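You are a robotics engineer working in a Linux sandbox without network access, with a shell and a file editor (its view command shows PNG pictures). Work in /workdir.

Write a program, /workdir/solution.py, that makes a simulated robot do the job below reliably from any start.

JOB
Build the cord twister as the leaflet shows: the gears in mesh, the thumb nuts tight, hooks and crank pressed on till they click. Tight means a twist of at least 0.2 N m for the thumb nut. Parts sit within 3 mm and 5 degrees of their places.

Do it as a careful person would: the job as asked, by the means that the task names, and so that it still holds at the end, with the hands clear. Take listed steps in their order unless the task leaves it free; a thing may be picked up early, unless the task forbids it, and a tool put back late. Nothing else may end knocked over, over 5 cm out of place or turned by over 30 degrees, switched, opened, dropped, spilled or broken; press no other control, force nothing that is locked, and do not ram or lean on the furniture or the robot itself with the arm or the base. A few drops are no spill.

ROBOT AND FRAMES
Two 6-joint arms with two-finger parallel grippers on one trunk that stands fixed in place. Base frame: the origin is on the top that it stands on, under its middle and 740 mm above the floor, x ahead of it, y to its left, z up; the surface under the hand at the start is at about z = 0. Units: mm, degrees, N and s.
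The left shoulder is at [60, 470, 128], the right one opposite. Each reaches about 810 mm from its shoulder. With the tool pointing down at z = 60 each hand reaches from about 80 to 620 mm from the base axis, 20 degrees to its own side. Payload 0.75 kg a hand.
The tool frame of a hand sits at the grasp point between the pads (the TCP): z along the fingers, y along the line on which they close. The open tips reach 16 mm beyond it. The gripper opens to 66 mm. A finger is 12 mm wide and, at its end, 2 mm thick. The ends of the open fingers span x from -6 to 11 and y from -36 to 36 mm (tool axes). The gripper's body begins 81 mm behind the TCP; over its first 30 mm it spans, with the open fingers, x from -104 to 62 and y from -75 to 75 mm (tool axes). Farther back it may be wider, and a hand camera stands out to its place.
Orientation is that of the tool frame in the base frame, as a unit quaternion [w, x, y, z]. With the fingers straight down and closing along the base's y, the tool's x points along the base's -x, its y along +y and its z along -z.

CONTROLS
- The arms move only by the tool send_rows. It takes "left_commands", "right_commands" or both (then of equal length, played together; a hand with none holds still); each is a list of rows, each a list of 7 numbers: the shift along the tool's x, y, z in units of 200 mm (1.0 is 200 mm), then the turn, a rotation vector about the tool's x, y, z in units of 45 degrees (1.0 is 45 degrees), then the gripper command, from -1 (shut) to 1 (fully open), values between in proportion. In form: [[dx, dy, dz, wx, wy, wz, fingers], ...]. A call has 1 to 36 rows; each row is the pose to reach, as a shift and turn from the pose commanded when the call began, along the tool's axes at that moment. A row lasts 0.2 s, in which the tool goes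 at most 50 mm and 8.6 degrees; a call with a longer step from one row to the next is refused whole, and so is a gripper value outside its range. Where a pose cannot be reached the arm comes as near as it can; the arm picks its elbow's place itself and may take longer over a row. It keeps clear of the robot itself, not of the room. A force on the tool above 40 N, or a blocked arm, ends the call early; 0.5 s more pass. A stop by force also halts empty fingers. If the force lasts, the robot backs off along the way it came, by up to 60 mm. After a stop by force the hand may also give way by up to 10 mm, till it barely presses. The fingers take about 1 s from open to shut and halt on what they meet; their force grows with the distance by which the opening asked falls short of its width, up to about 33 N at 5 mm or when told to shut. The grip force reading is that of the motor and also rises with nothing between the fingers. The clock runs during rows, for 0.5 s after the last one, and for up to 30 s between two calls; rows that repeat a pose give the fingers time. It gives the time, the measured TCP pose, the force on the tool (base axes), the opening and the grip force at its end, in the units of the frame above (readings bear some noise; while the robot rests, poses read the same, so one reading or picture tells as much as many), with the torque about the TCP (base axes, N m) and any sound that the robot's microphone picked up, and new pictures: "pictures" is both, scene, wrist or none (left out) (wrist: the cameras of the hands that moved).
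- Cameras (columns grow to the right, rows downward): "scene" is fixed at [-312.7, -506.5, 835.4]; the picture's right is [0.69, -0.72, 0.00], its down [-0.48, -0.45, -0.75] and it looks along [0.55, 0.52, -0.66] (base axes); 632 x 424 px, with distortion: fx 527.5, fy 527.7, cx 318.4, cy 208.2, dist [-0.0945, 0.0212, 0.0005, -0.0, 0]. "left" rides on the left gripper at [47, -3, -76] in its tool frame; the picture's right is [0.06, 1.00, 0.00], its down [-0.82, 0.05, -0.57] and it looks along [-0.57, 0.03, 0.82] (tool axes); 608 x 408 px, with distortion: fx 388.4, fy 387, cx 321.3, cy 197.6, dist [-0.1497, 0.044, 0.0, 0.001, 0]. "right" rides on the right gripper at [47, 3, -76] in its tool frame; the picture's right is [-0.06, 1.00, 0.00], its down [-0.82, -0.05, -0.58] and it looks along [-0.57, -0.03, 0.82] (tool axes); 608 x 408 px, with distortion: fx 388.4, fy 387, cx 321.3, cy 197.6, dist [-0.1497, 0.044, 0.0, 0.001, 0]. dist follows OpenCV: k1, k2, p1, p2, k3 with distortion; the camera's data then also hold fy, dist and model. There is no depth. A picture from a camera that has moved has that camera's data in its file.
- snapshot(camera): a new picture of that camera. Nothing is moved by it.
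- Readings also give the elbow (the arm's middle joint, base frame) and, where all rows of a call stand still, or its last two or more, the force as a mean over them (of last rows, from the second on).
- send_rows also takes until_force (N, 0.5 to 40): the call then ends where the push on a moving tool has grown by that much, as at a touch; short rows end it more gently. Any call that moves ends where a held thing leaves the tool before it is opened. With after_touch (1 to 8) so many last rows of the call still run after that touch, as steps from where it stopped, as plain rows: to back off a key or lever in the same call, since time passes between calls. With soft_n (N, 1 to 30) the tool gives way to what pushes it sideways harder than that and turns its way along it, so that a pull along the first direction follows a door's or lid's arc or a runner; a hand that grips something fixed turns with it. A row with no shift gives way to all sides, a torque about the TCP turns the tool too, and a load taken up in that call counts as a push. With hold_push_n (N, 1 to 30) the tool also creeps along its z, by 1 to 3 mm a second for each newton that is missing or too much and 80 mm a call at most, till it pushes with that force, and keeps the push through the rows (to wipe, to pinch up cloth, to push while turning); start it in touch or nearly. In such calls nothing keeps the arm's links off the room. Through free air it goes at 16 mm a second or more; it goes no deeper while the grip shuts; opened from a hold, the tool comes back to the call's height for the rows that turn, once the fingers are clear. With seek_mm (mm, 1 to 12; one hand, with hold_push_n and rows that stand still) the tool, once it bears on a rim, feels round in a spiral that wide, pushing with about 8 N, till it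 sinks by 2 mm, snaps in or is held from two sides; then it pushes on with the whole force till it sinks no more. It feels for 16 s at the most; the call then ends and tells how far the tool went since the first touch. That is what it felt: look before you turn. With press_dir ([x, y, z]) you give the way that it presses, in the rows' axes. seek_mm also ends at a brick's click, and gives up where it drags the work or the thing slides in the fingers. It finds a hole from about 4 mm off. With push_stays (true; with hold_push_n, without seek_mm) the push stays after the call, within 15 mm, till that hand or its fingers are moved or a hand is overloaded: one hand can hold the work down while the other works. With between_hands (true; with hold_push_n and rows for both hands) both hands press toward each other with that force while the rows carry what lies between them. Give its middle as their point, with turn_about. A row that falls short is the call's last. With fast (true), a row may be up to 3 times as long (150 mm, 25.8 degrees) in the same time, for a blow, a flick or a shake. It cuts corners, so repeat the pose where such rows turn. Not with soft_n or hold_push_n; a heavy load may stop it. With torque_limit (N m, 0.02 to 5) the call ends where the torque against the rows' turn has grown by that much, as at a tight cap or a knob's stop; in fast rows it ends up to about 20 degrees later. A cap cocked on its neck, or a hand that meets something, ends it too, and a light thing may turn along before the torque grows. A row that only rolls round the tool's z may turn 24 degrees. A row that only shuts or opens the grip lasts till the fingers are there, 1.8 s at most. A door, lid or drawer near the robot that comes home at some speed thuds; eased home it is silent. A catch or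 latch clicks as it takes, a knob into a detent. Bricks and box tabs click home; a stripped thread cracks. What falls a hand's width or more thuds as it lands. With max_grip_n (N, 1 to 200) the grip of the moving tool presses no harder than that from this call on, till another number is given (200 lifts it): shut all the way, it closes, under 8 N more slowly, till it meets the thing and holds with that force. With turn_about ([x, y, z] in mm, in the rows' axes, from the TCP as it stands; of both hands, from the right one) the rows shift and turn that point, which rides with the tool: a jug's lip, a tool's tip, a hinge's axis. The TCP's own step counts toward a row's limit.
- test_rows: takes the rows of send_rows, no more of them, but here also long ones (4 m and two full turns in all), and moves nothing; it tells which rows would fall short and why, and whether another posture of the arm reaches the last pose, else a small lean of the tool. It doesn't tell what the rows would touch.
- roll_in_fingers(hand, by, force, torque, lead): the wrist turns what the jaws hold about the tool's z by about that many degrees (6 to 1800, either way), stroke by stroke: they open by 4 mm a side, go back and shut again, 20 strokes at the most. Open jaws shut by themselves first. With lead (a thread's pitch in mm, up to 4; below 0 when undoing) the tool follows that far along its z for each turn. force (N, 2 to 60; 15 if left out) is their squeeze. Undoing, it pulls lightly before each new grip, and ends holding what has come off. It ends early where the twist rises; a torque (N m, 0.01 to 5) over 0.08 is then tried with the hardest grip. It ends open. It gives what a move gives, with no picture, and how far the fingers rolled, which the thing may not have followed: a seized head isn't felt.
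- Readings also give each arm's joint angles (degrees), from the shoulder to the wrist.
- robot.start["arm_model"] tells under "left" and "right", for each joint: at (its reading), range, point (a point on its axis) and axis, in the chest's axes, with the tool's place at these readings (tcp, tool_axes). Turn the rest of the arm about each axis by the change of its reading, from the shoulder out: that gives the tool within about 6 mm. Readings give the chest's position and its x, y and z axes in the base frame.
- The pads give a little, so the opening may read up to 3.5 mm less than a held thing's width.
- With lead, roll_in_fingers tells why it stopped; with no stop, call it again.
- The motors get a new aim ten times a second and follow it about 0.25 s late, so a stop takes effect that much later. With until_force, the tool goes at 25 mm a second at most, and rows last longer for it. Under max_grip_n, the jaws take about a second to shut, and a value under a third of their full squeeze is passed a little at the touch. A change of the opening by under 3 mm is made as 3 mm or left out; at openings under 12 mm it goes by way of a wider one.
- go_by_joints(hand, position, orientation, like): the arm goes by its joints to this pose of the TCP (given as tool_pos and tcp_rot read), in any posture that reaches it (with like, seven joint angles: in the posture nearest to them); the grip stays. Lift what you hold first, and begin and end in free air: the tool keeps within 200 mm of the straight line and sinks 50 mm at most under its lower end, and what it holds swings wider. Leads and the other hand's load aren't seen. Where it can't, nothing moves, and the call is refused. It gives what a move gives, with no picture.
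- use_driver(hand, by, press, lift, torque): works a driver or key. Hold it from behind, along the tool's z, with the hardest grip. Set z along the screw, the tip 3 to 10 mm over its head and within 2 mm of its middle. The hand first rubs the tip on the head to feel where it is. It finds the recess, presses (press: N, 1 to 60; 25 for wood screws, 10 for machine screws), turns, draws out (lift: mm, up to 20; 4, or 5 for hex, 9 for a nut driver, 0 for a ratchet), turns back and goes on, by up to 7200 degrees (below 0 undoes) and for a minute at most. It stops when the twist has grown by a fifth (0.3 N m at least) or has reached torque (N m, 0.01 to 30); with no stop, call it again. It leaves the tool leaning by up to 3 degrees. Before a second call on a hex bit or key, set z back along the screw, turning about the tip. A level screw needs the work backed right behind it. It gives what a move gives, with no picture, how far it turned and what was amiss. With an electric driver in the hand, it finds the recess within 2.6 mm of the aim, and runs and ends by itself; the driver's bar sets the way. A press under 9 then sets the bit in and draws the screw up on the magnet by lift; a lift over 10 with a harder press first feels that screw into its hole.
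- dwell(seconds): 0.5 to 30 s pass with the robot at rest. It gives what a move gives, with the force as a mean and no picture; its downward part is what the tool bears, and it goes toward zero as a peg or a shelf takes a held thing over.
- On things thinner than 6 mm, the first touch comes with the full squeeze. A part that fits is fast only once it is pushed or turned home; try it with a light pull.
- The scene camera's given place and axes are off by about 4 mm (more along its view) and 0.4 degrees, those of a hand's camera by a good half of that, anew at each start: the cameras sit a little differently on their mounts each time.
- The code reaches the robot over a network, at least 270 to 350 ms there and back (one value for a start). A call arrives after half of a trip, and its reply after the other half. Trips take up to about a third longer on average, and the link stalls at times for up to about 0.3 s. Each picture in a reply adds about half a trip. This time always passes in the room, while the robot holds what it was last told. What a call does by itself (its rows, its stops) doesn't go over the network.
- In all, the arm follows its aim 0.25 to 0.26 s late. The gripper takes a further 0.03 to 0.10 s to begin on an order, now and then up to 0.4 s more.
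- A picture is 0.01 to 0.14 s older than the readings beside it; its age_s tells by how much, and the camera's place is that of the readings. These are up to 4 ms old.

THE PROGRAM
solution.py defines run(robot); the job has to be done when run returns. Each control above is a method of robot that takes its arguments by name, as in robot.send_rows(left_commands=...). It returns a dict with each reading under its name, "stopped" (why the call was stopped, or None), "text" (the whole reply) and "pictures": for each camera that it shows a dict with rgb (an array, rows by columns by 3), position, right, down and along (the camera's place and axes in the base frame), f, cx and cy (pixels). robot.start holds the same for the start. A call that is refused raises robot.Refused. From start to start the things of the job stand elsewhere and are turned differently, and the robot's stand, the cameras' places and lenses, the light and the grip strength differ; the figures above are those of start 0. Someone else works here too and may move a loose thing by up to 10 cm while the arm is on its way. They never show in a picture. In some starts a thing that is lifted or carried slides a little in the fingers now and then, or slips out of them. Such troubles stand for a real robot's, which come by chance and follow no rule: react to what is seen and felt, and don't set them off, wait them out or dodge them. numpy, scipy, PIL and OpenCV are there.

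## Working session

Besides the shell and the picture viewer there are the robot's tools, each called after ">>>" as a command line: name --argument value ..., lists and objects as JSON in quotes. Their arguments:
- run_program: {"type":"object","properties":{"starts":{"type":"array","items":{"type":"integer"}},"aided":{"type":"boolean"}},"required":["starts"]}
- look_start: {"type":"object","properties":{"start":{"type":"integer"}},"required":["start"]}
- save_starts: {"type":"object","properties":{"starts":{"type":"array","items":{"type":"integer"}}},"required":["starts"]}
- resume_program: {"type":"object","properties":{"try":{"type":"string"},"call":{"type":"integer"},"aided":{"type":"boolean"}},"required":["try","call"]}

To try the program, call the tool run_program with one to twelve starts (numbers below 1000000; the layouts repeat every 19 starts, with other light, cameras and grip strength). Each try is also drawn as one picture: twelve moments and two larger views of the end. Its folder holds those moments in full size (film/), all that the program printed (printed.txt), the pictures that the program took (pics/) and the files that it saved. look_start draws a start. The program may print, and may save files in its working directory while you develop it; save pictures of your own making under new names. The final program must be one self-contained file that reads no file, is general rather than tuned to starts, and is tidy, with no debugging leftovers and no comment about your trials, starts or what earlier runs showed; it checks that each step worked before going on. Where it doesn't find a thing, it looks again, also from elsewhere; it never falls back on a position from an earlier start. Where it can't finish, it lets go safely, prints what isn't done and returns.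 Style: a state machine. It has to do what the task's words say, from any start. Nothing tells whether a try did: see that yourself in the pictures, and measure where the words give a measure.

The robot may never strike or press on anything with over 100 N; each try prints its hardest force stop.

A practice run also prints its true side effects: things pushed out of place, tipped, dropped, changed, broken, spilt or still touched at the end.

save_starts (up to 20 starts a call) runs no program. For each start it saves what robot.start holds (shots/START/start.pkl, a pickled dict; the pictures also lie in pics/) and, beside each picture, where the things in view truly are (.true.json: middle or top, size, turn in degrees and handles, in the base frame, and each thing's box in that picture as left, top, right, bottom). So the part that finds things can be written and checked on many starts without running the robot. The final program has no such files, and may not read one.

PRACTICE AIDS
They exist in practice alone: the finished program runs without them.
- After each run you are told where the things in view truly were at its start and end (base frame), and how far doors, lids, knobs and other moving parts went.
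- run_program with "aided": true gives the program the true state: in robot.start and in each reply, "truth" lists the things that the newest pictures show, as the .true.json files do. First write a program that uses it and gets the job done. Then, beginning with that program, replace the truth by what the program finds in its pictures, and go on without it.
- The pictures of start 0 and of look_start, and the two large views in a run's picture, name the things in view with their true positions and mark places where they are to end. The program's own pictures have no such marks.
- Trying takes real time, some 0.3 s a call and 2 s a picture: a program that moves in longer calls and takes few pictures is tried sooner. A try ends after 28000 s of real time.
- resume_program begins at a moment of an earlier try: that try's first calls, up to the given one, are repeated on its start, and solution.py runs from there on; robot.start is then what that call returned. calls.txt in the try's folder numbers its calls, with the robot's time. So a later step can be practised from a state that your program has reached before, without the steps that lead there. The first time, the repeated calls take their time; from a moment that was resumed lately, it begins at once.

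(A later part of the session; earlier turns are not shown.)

>>> run_program --starts '[96,97,98,99,100,101,102,105,107,110,118,121]' --aided true

```text
start 96: the program ran to its end; ended at 2722 s after 983 calls; force stops 0; side effects: none; picture: runs/039_start96/film.png
truly, at the start (base frame, mm): twister base middle [315.0, 140.0, 29.0], turned -90.0 degrees; middle gear middle [314.0, 379.0, 11.0], turned 88.0 degrees; crank gear middle [59.0, 316.0, 21.0], turned -66.0 degrees; small gear middle [399.0, 341.0, 21.0], turned 156.0 degrees; spacer sleeve middle [367.0, 455.0, 13.0], turned 164.0 degrees; small gear middle [316.0, 295.0, 21.0], turned -73.0 degrees; spacer sleeve middle [409.0, 402.0, 13.0], turned -33.0 degrees; small gear middle [233.0, 327.0, 21.0], turned 132.0 degrees; spacer sleeve middle [203.0, 468.0, 13.0], turned -29.0 degrees; cover plate middle [257.0, -96.0, 13.0], turned -91.0 degrees; thumb nut middle [203.0, 112.0, 7.0], turned -74.0 degrees; cord hook middle [497.0, -135.0, 8.0], turned -32.0 degrees; thumb nut middle [464.0, 171.0, 7.0], turned -29.0 degrees; cord hook middle [141.0, 46.0, 8.0], turned -127.0 degrees; thumb nut middle [439.0, 37.0, 7.0], turned 49.0 degrees; cord hook middle [469.0, -67.0, 8.0], turned 56.0 degrees
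truly, at the end (base frame, mm): twister base middle [315.0, 140.0, 29.0], turned -90.0 degrees; middle gear middle [315.0, 115.0, 24.0], turned 45.0 degrees; crank gear middle [315.0, 175.0, 34.0], turned -23.0 degrees; small gear middle [276.0, 137.0, 34.0], turned 164.0 degrees; spacer sleeve middle [263.0, 82.0, 24.0], turned 101.0 degrees; small gear middle [354.0, 138.0, 34.0], turned -75.0 degrees; spacer sleeve middle [366.0, 82.0, 24.0], turned -69.0 degrees; small gear middle [315.0, 69.0, 34.0], turned 74.0 degrees; spacer sleeve middle [315.0, 227.0, 24.0], turned -73.0 degrees; cover plate middle [315.0, 147.0, 49.0], turned -90.0 degrees; thumb nut middle [315.0, 228.0, 48.0], turned 166.0 degrees; cord hook middle [276.0, 132.0, 48.0], turned 90.0 degrees; thumb nut middle [367.0, 82.0, 48.0], turned 82.0 degrees; cord hook middle [315.0, 69.0, 67.0], turned -89.0 degrees; thumb nut middle [263.0, 82.0, 48.0], turned 46.0 degrees; cord hook middle [354.0, 138.0, 67.0], turned 88.0 degrees
Step 7, locate: the sleeve is not where it was
Step 8, insert: the sleeve does not go on
Step 10, carry: dropped on purpose
Step 10, insert: the nut does not go on
Step 10, insert: the nut does not go on
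Step 10, locate: the nut is not where it was
Step 18, carry: dropped on purpose
Step 18, locate: the hook is not where it was
Step 18, plan: the hook cannot be taken
skipped 17
Step 19, carry: dropped on purpose
Step 19, choose: no crank is to be seen
Step 19, choose: no crank is to be seen
done 18 of 19 calls 984 cpu 149

start 97: the program ran to its end; ended at 2001 s after 810 calls; force stops 0; side effects: none; picture: runs/039_start97/film.png
truly, at the start (base frame, mm): twister base middle [317.0, 149.0, 29.0], turned -107.0 degrees; middle gear middle [363.0, 489.0, 11.0], turned -108.0 degrees; crank gear middle [40.0, 275.0, 21.0], turned 130.0 degrees; small gear middle [201.0, 469.0, 21.0], turned 76.0 degrees; spacer sleeve middle [191.0, 191.0, 13.0], turned 152.0 degrees; small gear middle [167.0, 133.0, 21.0], turned -96.0 degrees; spacer sleeve middle [385.0, 301.0, 13.0], turned 134.0 degrees; small gear middle [283.0, 421.0, 21.0], turned -56.0 degrees; spacer sleeve middle [120.0, 231.0, 13.0], turned -177.0 degrees; cover plate middle [157.0, -194.0, 13.0], turned 178.0 degrees; thumb nut middle [94.0, 60.0, 7.0], turned -64.0 degrees; cord hook middle [447.0, 49.0, 8.0], turned -130.0 degrees; thumb nut middle [166.0, 240.0, 7.0], turned -139.0 degrees; cord hook middle [246.0, -11.0, 8.0], turned -158.0 degrees; thumb nut middle [259.0, 313.0, 7.0], turned 50.0 degrees; cord hook middle [355.0, -13.0, 9.0], turned 50.0 degrees
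truly, at the end (base frame, mm): twister base middle [317.0, 150.0, 29.0], turned -107.0 degrees; middle gear middle [310.0, 125.0, 24.0], turned -167.0 degrees; crank gear middle [327.0, 183.0, 34.0], turned 171.0 degrees; small gear middle [354.0, 136.0, 34.0], turned 28.0 degrees; spacer sleeve middle [350.0, 79.0, 24.0], turned 152.0 degrees; small gear middle [279.0, 158.0, 34.0], turned -62.0 degrees; spacer sleeve middle [342.0, 234.0, 24.0], turned 128.0 degrees; small gear middle [297.0, 82.0, 34.0], turned -90.0 degrees; spacer sleeve middle [250.0, 109.0, 24.0], turned -180.0 degrees; cover plate middle [319.0, 156.0, 49.0], turned -107.0 degrees; thumb nut middle [250.0, 109.0, 48.0], turned 171.0 degrees; cord hook middle [297.0, 82.0, 67.0], turned 90.0 degrees; thumb nut middle [350.0, 79.0, 48.0], turned -145.0 degrees; cord hook middle [354.0, 137.0, 67.0], turned 148.0 degrees; thumb nut middle [342.0, 234.0, 48.0], turned -28.0 degrees; cord hook middle [279.0, 158.0, 67.0], turned -151.0 degrees
Step 8, carry: dropped on purpose
Step 10, carry: dropped on purpose
Step 18, carry: dropped on purpose
done 19 of 19 calls 811 cpu 125

start 98: the program ran to its end; ended at 1995 s after 804 calls; force stops 0; side effects: none; picture: runs/039_start98/film.png
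truly, at the start (base frame, mm): twister base middle [272.0, 140.0, 29.0], turned -85.0 degrees; middle gear middle [222.0, 508.0, 11.0], turned -104.0 degrees; crank gear middle [211.0, 410.0, 21.0], turned 64.0 degrees; small gear middle [461.0, 243.0, 21.0], turned 106.0 degrees; spacer sleeve middle [454.0, 6.0, 13.0], turned -75.0 degrees; small gear middle [409.0, 539.0, 21.0], turned -161.0 degrees; spacer sleeve middle [282.0, 404.0, 13.0], turned -16.0 degrees; small gear middle [449.0, 306.0, 21.0], turned 15.0 degrees; spacer sleeve middle [396.0, 320.0, 13.0], turned 67.0 degrees; cover plate middle [194.0, -160.0, 13.0], turned 61.0 degrees; thumb nut middle [286.0, 354.0, 7.0], turned -171.0 degrees; cord hook middle [410.0, -144.0, 6.0], turned 2.0 degrees; thumb nut middle [387.0, 255.0, 7.0], turned 79.0 degrees; cord hook middle [428.0, 66.0, 8.0], turned -159.0 degrees; thumb nut middle [122.0, 27.0, 7.0], turned -167.0 degrees; cord hook middle [452.0, 149.0, 8.0], turned 34.0 degrees
truly, at the end (base frame, mm): twister base middle [271.0, 141.0, 29.0], turned -84.0 degrees; middle gear middle [274.0, 116.0, 24.0], turned -174.0 degrees; crank gear middle [267.0, 176.0, 34.0], turned 29.0 degrees; small gear middle [310.0, 143.0, 34.0], turned 141.0 degrees; spacer sleeve middle [226.0, 78.0, 24.0], turned -99.0 degrees; small gear middle [232.0, 135.0, 34.0], turned 112.0 degrees; spacer sleeve middle [261.0, 228.0, 24.0], turned -54.0 degrees; small gear middle [278.0, 71.0, 34.0], turned 50.0 degrees; spacer sleeve middle [328.0, 89.0, 24.0], turned 30.0 degrees; cover plate middle [270.0, 148.0, 49.0], turned -84.0 degrees; thumb nut middle [262.0, 229.0, 48.0], turned 133.0 degrees; cord hook middle [232.0, 135.0, 67.0], turned 107.0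 degrees; thumb nut middle [329.0, 89.0, 48.0], turned 32.0 degrees; cord hook middle [310.0, 142.0, 67.0], turned -142.0 degrees; thumb nut middle [225.0, 78.0, 48.0], turned 167.0 degrees; cord hook middle [278.0, 71.0, 67.0], turned -159.0 degrees
Step 12, carry: dropped on purpose
Step 17, put_down: the hook has turned in the fingers
Step 18, carry: dropped on purpose
Step 18, insert: the hook does not go on
done 19 of 19 calls 805 cpu 140

start 99: the program ran to its end; ended at 1841 s after 784 calls; force stops 0; side effects: none; picture: runs/039_start99/film.png
truly, at the start (base frame, mm): twister base middle [335.0, 126.0, 29.0], turned -90.0 degrees; middle gear middle [229.0, 328.0, 11.0], turned -178.0 degrees; crank gear middle [473.0, 423.0, 21.0], turned 99.0 degrees; small gear middle [247.0, 473.0, 21.0], turned -166.0 degrees; spacer sleeve middle [370.0, 272.0, 13.0], turned -10.0 degrees; small gear middle [323.0, 510.0, 21.0], turned -133.0 degrees; spacer sleeve middle [295.0, 400.0, 13.0], turned -7.0 degrees; small gear middle [141.0, 133.0, 21.0], turned 128.0 degrees; spacer sleeve middle [162.0, 198.0, 13.0], turned 58.0 degrees; cover plate middle [139.0, -72.0, 13.0], turned 87.0 degrees; thumb nut middle [221.0, 99.0, 7.0], turned -115.0 degrees; cord hook middle [299.0, -53.0, 8.0], turned -120.0 degrees; thumb nut middle [131.0, 245.0, 7.0], turned -135.0 degrees; cord hook middle [523.0, -109.0, 8.0], turned 158.0 degrees; thumb nut middle [83.0, 327.0, 7.0], turned 164.0 degrees; cord hook middle [306.0, -104.0, 8.0], turned -176.0 degrees
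truly, at the end (base frame, mm): twister base middle [335.0, 126.0, 29.0], turned -90.0 degrees; middle gear middle [334.0, 101.0, 24.0], turned -178.0 degrees; crank gear middle [334.0, 161.0, 34.0], turned 21.0 degrees; small gear middle [335.0, 56.0, 34.0], turned 133.0 degrees; spacer sleeve middle [386.0, 68.0, 24.0], turned -23.0 degrees; small gear middle [374.0, 124.0, 34.0], turned 156.0 degrees; spacer sleeve middle [335.0, 214.0, 24.0], turned -57.0 degrees; small gear middle [295.0, 124.0, 34.0], turned 159.0 degrees; spacer sleeve middle [283.0, 68.0, 24.0], turned 76.0 degrees; cover plate middle [334.0, 134.0, 49.0], turned -90.0 degrees; thumb nut middle [283.0, 68.0, 48.0], turned -156.0 degrees; cord hook middle [335.0, 56.0, 67.0], turned 88.0 degrees; thumb nut middle [335.0, 214.0, 48.0], turned -141.0 degrees; cord hook middle [295.0, 124.0, 67.0], turned -75.0 degrees; thumb nut middle [387.0, 68.0, 48.0], turned -141.0 degrees; cord hook middle [374.0, 124.0, 67.0], turned 88.0 degrees
Step 6, grasp: the sleeve is not where it was
Step 10, carry: dropped on purpose
Step 18, carry: dropped on purpose
done 19 of 19 calls 785 cpu 97

start 100: the program ran to its end; ended at 2653 s after 883 calls; force stops 0; side effects: none; picture: runs/039_start100/film.png
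truly, at the start (base frame, mm): twister base middle [299.0, 150.0, 29.0], turned -87.0 degrees; middle gear middle [247.0, 372.0, 11.0], turned -152.0 degrees; crank gear middle [359.0, 456.0, 21.0], turned -45.0 degrees; small gear middle [477.0, 381.0, 21.0], turned 63.0 degrees; spacer sleeve middle [412.0, 144.0, 13.0], turned -71.0 degrees; small gear middle [374.0, 305.0, 21.0], turned 48.0 degrees; spacer sleeve middle [132.0, 325.0, 13.0], turned -9.0 degrees; small gear middle [441.0, 317.0, 21.0], turned -32.0 degrees; spacer sleeve middle [420.0, 251.0, 13.0], turned -36.0 degrees; cover plate middle [200.0, -146.0, 13.0], turned -159.0 degrees; thumb nut middle [461.0, 248.0, 7.0], turned -89.0 degrees; cord hook middle [467.0, 177.0, 8.0], turned -31.0 degrees; thumb nut middle [72.0, 220.0, 7.0], turned -76.0 degrees; cord hook middle [150.0, 240.0, 8.0], turned 3.0 degrees; thumb nut middle [450.0, 89.0, 7.0], turned 135.0 degrees; cord hook middle [140.0, 145.0, 8.0], turned 113.0 degrees
truly, at the end (base frame, mm): twister base middle [297.0, 151.0, 29.0], turned -87.0 degrees; middle gear middle [299.0, 126.0, 24.0], turned -179.0 degrees; crank gear middle [296.0, 186.0, 34.0], turned -106.0 degrees; small gear middle [259.0, 147.0, 34.0], turned -97.0 degrees; spacer sleeve middle [248.0, 90.0, 24.0], turned -95.0 degrees; small gear middle [301.0, 80.0, 34.0], turned 20.0 degrees; spacer sleeve middle [293.0, 239.0, 24.0], turned 10.0 degrees; small gear middle [337.0, 150.0, 34.0], turned 81.0 degrees; spacer sleeve middle [352.0, 96.0, 24.0], turned -35.0 degrees; cover plate middle [298.0, 158.0, 49.0], turned -87.0 degrees; thumb nut middle [293.0, 239.0, 48.0], turned 21.0 degrees; cord hook middle [259.0, 231.0, 62.0], turned 60.0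 degrees; thumb nut middle [250.0, 103.0, 51.0], turned -49.0 degrees; cord hook middle [301.0, 81.0, 67.0], turned 138.0 degrees; thumb nut middle [352.0, 95.0, 48.0], turned 142.0 degrees; cord hook middle [337.0, 150.0, 67.0], turned -133.0 degrees
Step 2, locate: the crank gear is not where it was
Step 5, insert: the small gear does not go on
Step 11, carry: dropped on purpose
Step 12, choose: no nut is to be seen
Step 12, choose: no nut is to be seen
Step 12, choose: no nut is to be seen
Step 12, choose: no nut is to be seen
Step 12, choose: no nut is to be seen
skipped 11
Step 18, carry: dropped on purpose
done 17 of 19 calls 884 cpu 210

start 101: the program ran to its end; ended at 1928 s after 767 calls; force stops 0; side effects: none; picture: runs/039_start101/film.png
truly, at the start (base frame, mm): twister base middle [318.0, 92.0, 29.0], turned -87.0 degrees; middle gear middle [132.0, 80.0, 11.0], turned 121.0 degrees; crank gear middle [143.0, 317.0, 21.0], turned 74.0 degrees; small gear middle [287.0, 407.0, 21.0], turned -151.0 degrees; spacer sleeve middle [261.0, 281.0, 13.0], turned -173.0 degrees; small gear middle [115.0, 237.0, 21.0], turned 110.0 degrees; spacer sleeve middle [320.0, 237.0, 13.0], turned 170.0 degrees; small gear middle [391.0, 410.0, 21.0], turned -26.0 degrees; spacer sleeve middle [449.0, 92.0, 13.0], turned 134.0 degrees; cover plate middle [208.0, -183.0, 13.0], turned 52.0 degrees; thumb nut middle [463.0, 220.0, 7.0], turned 50.0 degrees; cord hook middle [343.0, -270.0, 8.0], turned -137.0 degrees; thumb nut middle [425.0, 157.0, 7.0], turned -86.0 degrees; thumb nut middle [349.0, 320.0, 7.0], turned 12.0 degrees; cord hook middle [544.0, -226.0, 8.0], turned -80.0 degrees; hand crank middle [513.0, -150.0, 9.0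], turned 171.0 degrees
truly, at the end (base frame, mm): twister base middle [318.0, 92.0, 29.0], turned -87.0 degrees; middle gear middle [320.0, 67.0, 24.0], turned 138.0 degrees; crank gear middle [316.0, 127.0, 34.0], turned 86.0 degrees; small gear middle [322.0, 22.0, 34.0], turned 138.0 degrees; spacer sleeve middle [313.0, 180.0, 24.0], turned 177.0 degrees; small gear middle [279.0, 87.0, 34.0], turned 137.0 degrees; spacer sleeve middle [372.0, 37.0, 24.0], turned 157.0 degrees; small gear middle [357.0, 92.0, 34.0], turned -72.0 degrees; spacer sleeve middle [268.0, 32.0, 24.0], turned 123.0 degrees; cover plate middle [318.0, 99.0, 49.0], turned -87.0 degrees; thumb nut middle [373.0, 37.0, 48.0], turned 58.0 degrees; cord hook middle [261.0, 77.0, 49.0], turned 86.0 degrees; thumb nut middle [269.0, 31.0, 48.0], turned 42.0 degrees; cord hook middle [322.0, 22.0, 67.0], turned 108.0 degrees; thumb nut middle [313.0, 180.0, 48.0], turned -43.0 degrees; cord hook middle [544.0, -226.0, 8.0], turned -80.0 degrees
Step 12, carry: dropped on purpose
Step 17, carry: dropped on purpose
Step 17, plan: the hook cannot be taken
Step 17, plan: the hook cannot be taken
Step 17, plan: the hook cannot be taken
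skipped 16
Step 19, carry: dropped on purpose
done 19 of 19 calls 768 cpu 134

start 102: the program ran to its end; ended at 2330 s after 912 calls; force stops 0; side effects: none; picture: runs/039_start102/film.png
truly, at the start (base frame, mm): twister base middle [311.0, 89.0, 29.0], turned -88.0 degrees; middle gear middle [285.0, 470.0, 11.0], turned 167.0 degrees; crank gear middle [162.0, 295.0, 21.0], turned -104.0 degrees; small gear middle [575.0, 339.0, 21.0], turned 120.0 degrees; spacer sleeve middle [259.0, 306.0, 13.0], turned 169.0 degrees; small gear middle [379.0, 305.0, 21.0], turned -110.0 degrees; spacer sleeve middle [476.0, 279.0, 13.0], turned -72.0 degrees; small gear middle [383.0, 245.0, 21.0], turned 166.0 degrees; spacer sleeve middle [467.0, 186.0, 13.0], turned 129.0 degrees; cover plate middle [193.0, -159.0, 13.0], turned 143.0 degrees; thumb nut middle [91.0, 200.0, 7.0], turned 84.0 degrees; cord hook middle [437.0, 97.0, 8.0], turned -54.0 degrees; thumb nut middle [310.0, 283.0, 7.0], turned -179.0 degrees; cord hook middle [503.0, -235.0, 8.0], turned 153.0 degrees; thumb nut middle [198.0, 13.0, 7.0], turned -123.0 degrees; cord hook middle [340.0, -286.0, 8.0], turned 159.0 degrees
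truly, at the end (base frame, mm): twister base middle [311.0, 90.0, 29.0], turned -89.0 degrees; middle gear middle [311.0, 65.0, 24.0], turned 107.0 degrees; crank gear middle [310.0, 125.0, 34.0], turned -96.0 degrees; small gear middle [272.0, 86.0, 34.0], turned 75.0 degrees; spacer sleeve middle [308.0, 178.0, 24.0], turned 144.0 degrees; small gear middle [313.0, 19.0, 34.0], turned -133.0 degrees; spacer sleeve middle [365.0, 33.0, 24.0], turned -162.0 degrees; small gear middle [350.0, 88.0, 34.0], turned 137.0 degrees; spacer sleeve middle [261.0, 30.0, 24.0], turned 160.0 degrees; cover plate middle [311.0, 96.0, 49.0], turned -89.0 degrees; thumb nut middle [364.0, 33.0, 48.0], turned 38.0 degrees; cord hook middle [313.0, 19.0, 67.0], turned 76.0 degrees; thumb nut middle [309.0, 178.0, 48.0], turned 130.0 degrees; cord hook middle [350.0, 89.0, 67.0], turned 136.0 degrees; thumb nut middle [260.0, 30.0, 48.0], turned -134.0 degrees; cord hook middle [272.0, 86.0, 67.0], turned 90.0 degrees
Step 11, carry: dropped on purpose
Step 11, insert: the nut does not go on
Step 11, insert: the nut does not go on
Step 11, locate: the nut is not where it was
Step 17, plan: the hook cannot be taken
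Step 18, carry: dropped on purpose
done 19 of 19 calls 913 cpu 148

start 105: the program ran to its end; ended at 1642 s after 676 calls; force stops 0; side effects: none; picture: runs/039_start105/film.png
truly, at the start (base frame, mm): twister base middle [301.0, 72.0, 29.0], turned 4.0 degrees; middle gear middle [345.0, 357.0, 11.0], turned 22.0 degrees; crank gear middle [244.0, 295.0, 21.0], turned -1.0 degrees; small gear middle [173.0, 241.0, 21.0], turned -161.0 degrees; spacer sleeve middle [463.0, -21.0, 13.0], turned -26.0 degrees; small gear middle [420.0, 264.0, 21.0], turned -14.0 degrees; spacer sleeve middle [476.0, 112.0, 13.0], turned -126.0 degrees; small gear middle [440.0, 343.0, 21.0], turned -159.0 degrees; spacer sleeve middle [404.0, 198.0, 13.0], turned -150.0 degrees; cover plate middle [234.0, -157.0, 13.0], turned -96.0 degrees; thumb nut middle [355.0, 249.0, 7.0], turned 34.0 degrees; cord hook middle [121.0, -25.0, 8.0], turned 174.0 degrees; thumb nut middle [108.0, 191.0, 7.0], turned 69.0 degrees; cord hook middle [351.0, -219.0, 8.0], turned 166.0 degrees; thumb nut middle [54.0, 76.0, 7.0], turned -170.0 degrees; cord hook middle [523.0, -254.0, 8.0], turned 85.0 degrees
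truly, at the end (base frame, mm): twister base middle [301.0, 73.0, 29.0], turned 4.0 degrees; middle gear middle [326.0, 75.0, 24.0], turned -11.0 degrees; crank gear middle [266.0, 71.0, 34.0], turned -19.0 degrees; small gear middle [371.0, 78.0, 34.0], turned -161.0 degrees; spacer sleeve middle [363.0, 25.0, 24.0], turned -6.0 degrees; small gear middle [300.0, 112.0, 34.0], turned -41.0 degrees; spacer sleeve middle [355.0, 129.0, 24.0], turned -75.0 degrees; small gear middle [306.0, 34.0, 34.0], turned 169.0 degrees; spacer sleeve middle [213.0, 67.0, 24.0], turned 172.0 degrees; cover plate middle [294.0, 72.0, 49.0], turned 4.0 degrees; thumb nut middle [213.0, 67.0, 48.0], turned -41.0 degrees; cord hook middle [338.0, 93.0, 62.0], turned -106.0 degrees; thumb nut middle [355.0, 129.0, 48.0], turned 92.0 degrees; cord hook middle [351.0, -219.0, 8.0], turned 166.0 degrees; thumb nut middle [362.0, 25.0, 48.0], turned -4.0 degrees; hand crank middle [252.0, 73.0, 69.0], turned -10.0 degrees
Step 11, carry: dropped on purpose
Step 16, carry: dropped on purpose
Step 16, press: the hook has not clicked
Step 16, plan: the hook cannot be taken
Step 16, plan: the hook cannot be taken
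skipped 15
done 19 of 19 calls 677 cpu 79

start 107: the program ran to its end; ended at 2161 s after 871 calls; force stops 0; side effects: none; picture: runs/039_start107/film.png
truly, at the start (base frame, mm): twister base middle [319.0, 141.0, 29.0], turned -86.0 degrees; middle gear middle [177.0, 189.0, 11.0], turned -89.0 degrees; crank gear middle [116.0, 314.0, 21.0], turned 75.0 degrees; small gear middle [206.0, 37.0, 21.0], turned 7.0 degrees; spacer sleeve middle [410.0, 449.0, 13.0], turned -133.0 degrees; small gear middle [210.0, 388.0, 21.0], turned -31.0 degrees; spacer sleeve middle [527.0, 432.0, 13.0], turned -125.0 degrees; small gear middle [371.0, 304.0, 21.0], turned 29.0 degrees; spacer sleeve middle [437.0, 225.0, 13.0], turned -53.0 degrees; cover plate middle [213.0, -152.0, 13.0], turned -6.0 degrees; thumb nut middle [452.0, 99.0, 7.0], turned 176.0 degrees; cord hook middle [312.0, 361.0, 8.0], turned 93.0 degrees; thumb nut middle [225.0, 323.0, 7.0], turned 145.0 degrees; cord hook middle [363.0, -159.0, 9.0], turned 68.0 degrees; thumb nut middle [77.0, 122.0, 7.0], turned -145.0 degrees; cord hook middle [302.0, -14.0, 8.0], turned 108.0 degrees
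truly, at the end (base frame, mm): twister base middle [318.0, 141.0, 29.0], turned -86.0 degrees; middle gear middle [320.0, 116.0, 24.0], turned -86.0 degrees; crank gear middle [316.0, 176.0, 34.0], turned 86.0 degrees; small gear middle [279.0, 136.0, 34.0], turned 20.0 degrees; spacer sleeve middle [311.0, 229.0, 24.0], turned -174.0 degrees; small gear middle [324.0, 70.0, 34.0], turned -101.0 degrees; spacer sleeve middle [271.0, 79.0, 24.0], turned 74.0 degrees; small gear middle [357.0, 141.0, 34.0], turned 51.0 degrees; spacer sleeve middle [374.0, 87.0, 24.0], turned -94.0 degrees; cover plate middle [317.0, 147.0, 49.0], turned -86.0 degrees; thumb nut middle [271.0, 79.0, 48.0], turned 90.0 degrees; cord hook middle [323.0, 70.0, 67.0], turned -127.0 degrees; thumb nut middle [311.0, 229.0, 48.0], turned 146.0 degrees; cord hook middle [279.0, 135.0, 67.0], turned -84.0 degrees; thumb nut middle [374.0, 87.0, 48.0], turned -156.0 degrees; cord hook middle [357.0, 141.0, 67.0], turned -71.0 degrees
Step 8, insert: the sleeve does not go on
Step 10, grasp: stopped in row 5 (left hand): the held thing left the tool; the commanded pose is now the measured one
Step 12, carry: dropped on purpose
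Step 17, carry: dropped on purpose
Step 19, carry: dropped on purpose
done 19 of 19 calls 872 cpu 127

start 110: the program ran to its end; ended at 2178 s after 852 calls; force stops 0; side effects: none; picture: runs/039_start110/film.png
truly, at the start (base frame, mm): twister base middle [277.0, 145.0, 29.0], turned -87.0 degrees; middle gear middle [282.0, 337.0, 11.0], turned -75.0 degrees; crank gear middle [346.0, 531.0, 21.0], turned -33.0 degrees; small gear middle [405.0, 359.0, 21.0], turned 30.0 degrees; spacer sleeve middle [93.0, 167.0, 13.0], turned -60.0 degrees; small gear middle [293.0, 417.0, 21.0], turned -74.0 degrees; spacer sleeve middle [386.0, 239.0, 13.0], turned 87.0 degrees; small gear middle [435.0, 192.0, 21.0], turned 31.0 degrees; spacer sleeve middle [171.0, 432.0, 13.0], turned -99.0 degrees; cover plate middle [196.0, -136.0, 13.0], turned -107.0 degrees; thumb nut middle [214.0, 515.0, 7.0], turned -121.0 degrees; cord hook middle [456.0, -95.0, 8.0], turned 120.0 degrees; thumb nut middle [172.0, 299.0, 7.0], turned -97.0 degrees; cord hook middle [383.0, -215.0, 8.0], turned 96.0 degrees; thumb nut middle [125.0, 116.0, 7.0], turned -137.0 degrees; cord hook middle [456.0, 102.0, 8.0], turned 74.0 degrees
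truly, at the end (base frame, mm): twister base middle [277.0, 145.0, 29.0], turned -87.0 degrees; middle gear middle [278.0, 120.0, 24.0], turned -102.0 degrees; crank gear middle [276.0, 180.0, 34.0], turned -95.0 degrees; small gear middle [317.0, 145.0, 34.0], turned -163.0 degrees; spacer sleeve middle [228.0, 84.0, 24.0], turned -47.0 degrees; small gear middle [281.0, 75.0, 34.0], turned -135.0 degrees; spacer sleeve middle [273.0, 232.0, 24.0], turned 54.0 degrees; small gear middle [238.0, 141.0, 34.0], turned -13.0 degrees; spacer sleeve middle [332.0, 89.0, 24.0], turned -66.0 degrees; cover plate middle [277.0, 152.0, 49.0], turned -87.0 degrees; thumb nut middle [332.0, 90.0, 48.0], turned 131.0 degrees; cord hook middle [295.0, 113.0, 49.0], turned 139.0 degrees; thumb nut middle [273.0, 233.0, 48.0], turned 160.0 degrees; cord hook middle [383.0, -215.0, 8.0], turned 96.0 degrees; thumb nut middle [228.0, 85.0, 48.0], turned -138.0 degrees; cord hook middle [281.0, 75.0, 67.0], turned 123.0 degrees
Step 1, grasp: stopped in row 5 (left hand): the held thing left the tool; the commanded pose is now the measured one
Step 4, carry: dropped on purpose
Step 12, carry: dropped on purpose
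Step 12, insert: the nut does not go on
Step 17, carry: dropped on purpose
Step 17, plan: the hook cannot be taken
Step 17, plan: the hook cannot be taken
Step 17, plan: the hook cannot be taken
skipped 16
done 19 of 19 calls 853 cpu 141

start 118: the program ran to its end; ended at 2365 s after 879 calls; force stops 0; side effects: none; picture: runs/039_start118/film.png
truly, at the start (base frame, mm): twister base middle [335.0, 126.0, 29.0], turned -90.0 degrees; middle gear middle [229.0, 328.0, 11.0], turned -178.0 degrees; crank gear middle [473.0, 423.0, 21.0], turned 99.0 degrees; small gear middle [247.0, 473.0, 21.0], turned -166.0 degrees; spacer sleeve middle [370.0, 272.0, 13.0], turned -10.0 degrees; small gear middle [323.0, 510.0, 21.0], turned -133.0 degrees; spacer sleeve middle [295.0, 400.0, 13.0], turned -7.0 degrees; small gear middle [141.0, 133.0, 21.0], turned 128.0 degrees; spacer sleeve middle [162.0, 198.0, 13.0], turned 58.0 degrees; cover plate middle [139.0, -72.0, 13.0], turned 87.0 degrees; thumb nut middle [221.0, 99.0, 7.0], turned -115.0 degrees; cord hook middle [299.0, -53.0, 8.0], turned -120.0 degrees; thumb nut middle [131.0, 245.0, 7.0], turned -135.0 degrees; cord hook middle [523.0, -109.0, 8.0], turned 158.0 degrees; thumb nut middle [83.0, 327.0, 7.0], turned 164.0 degrees; cord hook middle [306.0, -104.0, 8.0], turned -176.0 degrees
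truly, at the end (base frame, mm): twister base middle [335.0, 126.0, 29.0], turned -90.0 degrees; middle gear middle [335.0, 101.0, 24.0], turned -179.0 degrees; crank gear middle [335.0, 161.0, 34.0], turned 22.0 degrees; small gear middle [335.0, 55.0, 34.0], turned 135.0 degrees; spacer sleeve middle [387.0, 68.0, 24.0], turned -25.0 degrees; small gear middle [374.0, 123.0, 34.0], turned 165.0 degrees; spacer sleeve middle [335.0, 214.0, 24.0], turned -50.0 degrees; small gear middle [296.0, 124.0, 34.0], turned 71.0 degrees; spacer sleeve middle [283.0, 68.0, 24.0], turned 73.0 degrees; cover plate middle [334.0, 133.0, 49.0], turned -90.0 degrees; thumb nut middle [387.0, 68.0, 48.0], turned -141.0 degrees; cord hook middle [335.0, 56.0, 67.0], turned 73.0 degrees; thumb nut middle [335.0, 214.0, 48.0], turned -136.0 degrees; cord hook middle [374.0, 124.0, 67.0], turned 119.0 degrees; thumb nut middle [283.0, 68.0, 48.0], turned 173.0 degrees; cord hook middle [296.0, 124.0, 67.0], turned 104.0 degrees
Step 5, locate: the small gear is not where it was
Step 11, carry: dropped on purpose
Step 17, carry: dropped on purpose
Step 18, grasp: the hook is not in the fingers
done 19 of 19 calls 880 cpu 167

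start 121: the program ran to its end; ended at 1802 s after 754 calls; force stops 0; side effects: none; picture: runs/039_start121/film.png
truly, at the start (base frame, mm): twister base middle [311.0, 90.0, 29.0], turned -88.0 degrees; middle gear middle [285.0, 471.0, 11.0], turned 167.0 degrees; crank gear middle [162.0, 295.0, 21.0], turned -104.0 degrees; small gear middle [575.0, 339.0, 21.0], turned 120.0 degrees; spacer sleeve middle [258.0, 307.0, 13.0], turned 169.0 degrees; small gear middle [379.0, 305.0, 21.0], turned -110.0 degrees; spacer sleeve middle [476.0, 279.0, 13.0], turned -71.0 degrees; small gear middle [383.0, 245.0, 21.0], turned 166.0 degrees; spacer sleeve middle [467.0, 186.0, 13.0], turned 129.0 degrees; cover plate middle [193.0, -159.0, 13.0], turned 143.0 degrees; cord hook middle [437.0, 97.0, 8.0], turned -54.0 degrees; thumb nut middle [310.0, 283.0, 7.0], turned -179.0 degrees; cord hook middle [503.0, -234.0, 8.0], turned 153.0 degrees; thumb nut middle [198.0, 13.0, 7.0], turned -123.0 degrees; cord hook middle [340.0, -286.0, 8.0], turned 159.0 degrees; hand crank middle [458.0, -133.0, 9.0], turned 0.0 degrees
truly, at the end (base frame, mm): twister base middle [311.0, 90.0, 29.0], turned -88.0 degrees; middle gear middle [312.0, 64.0, 24.0], turned 121.0 degrees; crank gear middle [310.0, 125.0, 34.0], turned -95.0 degrees; small gear middle [272.0, 86.0, 34.0], turned 47.0 degrees; spacer sleeve middle [308.0, 178.0, 24.0], turned 140.0 degrees; small gear middle [313.0, 19.0, 34.0], turned -134.0 degrees; spacer sleeve middle [365.0, 32.0, 24.0], turned -175.0 degrees; small gear middle [350.0, 89.0, 34.0], turned -163.0 degrees; spacer sleeve middle [261.0, 30.0, 24.0], turned 144.0 degrees; cover plate middle [310.0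, 97.0, 49.0], turned -89.0 degrees; thumb nut middle [364.0, 33.0, 48.0], turned 72.0 degrees; cord hook middle [313.0, 19.0, 67.0], turned 74.0 degrees; thumb nut middle [308.0, 178.0, 48.0], turned 132.0 degrees; cord hook middle [291.0, 66.0, 49.0], turned 19.0 degrees; thumb nut middle [260.0, 30.0, 48.0], turned -134.0 degrees; cord hook middle [340.0, -286.0, 8.0], turned 159.0 degrees
Step 1, locate: the middle gear is not where it was
Step 7, carry: dropped on purpose
Step 11, carry: dropped on purpose
Step 17, carry: dropped on purpose
Step 17, plan: the hook cannot be taken
Step 17, plan: the hook cannot be taken
skipped 16
done 19 of 19 calls 755 cpu 104
```

```bash
cd /workdir && ls && wc -l src/*.py && cat build.py && ls -d */ | head -50
```

```text
__pycache__
build.py
core.py
dev
devlib.py
dv.py
pics
runs
shots
solution.py
src
start0
tmp
vis0.py
   132 src/a_geometry.py
   320 src/b_vision.py
   106 src/c_shapes.py
   224 src/d_arm.py
   277 src/e_things.py
   181 src/f_plan.py
   755 src/g_job.py
  1995 total
import sys,glob,re
parts=sorted(glob.glob('/workdir/src/[a-z]_*.py'))
txt='\n'.join(open(p).read().rstrip('\n')+'\n' for p in parts)
txt=re.sub(r'\n{4,}','\n\n\n',txt)
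open('/workdir/core.py','w').write(txt)
if len(sys.argv)>1:
    if sys.argv[1]=='final':
        txt=re.sub(r'\n    def note\(self, \*words\):\n        pass\n','',txt)
        txt=re.sub(r'^ *self\.note\(.*\)\n','',txt,flags=re.M)
        assert 'note' not in txt
    else: txt+='\n\n'+open('/workdir/dev/devhead.py').read()+'\n'+open(sys.argv[1]).read()
    compile(txt,'solution.py','exec')
    open('/workdir/solution.py','w').write(txt)
__pycache__/
dev/
pics/
runs/
shots/
src/
start0/
tmp/
```

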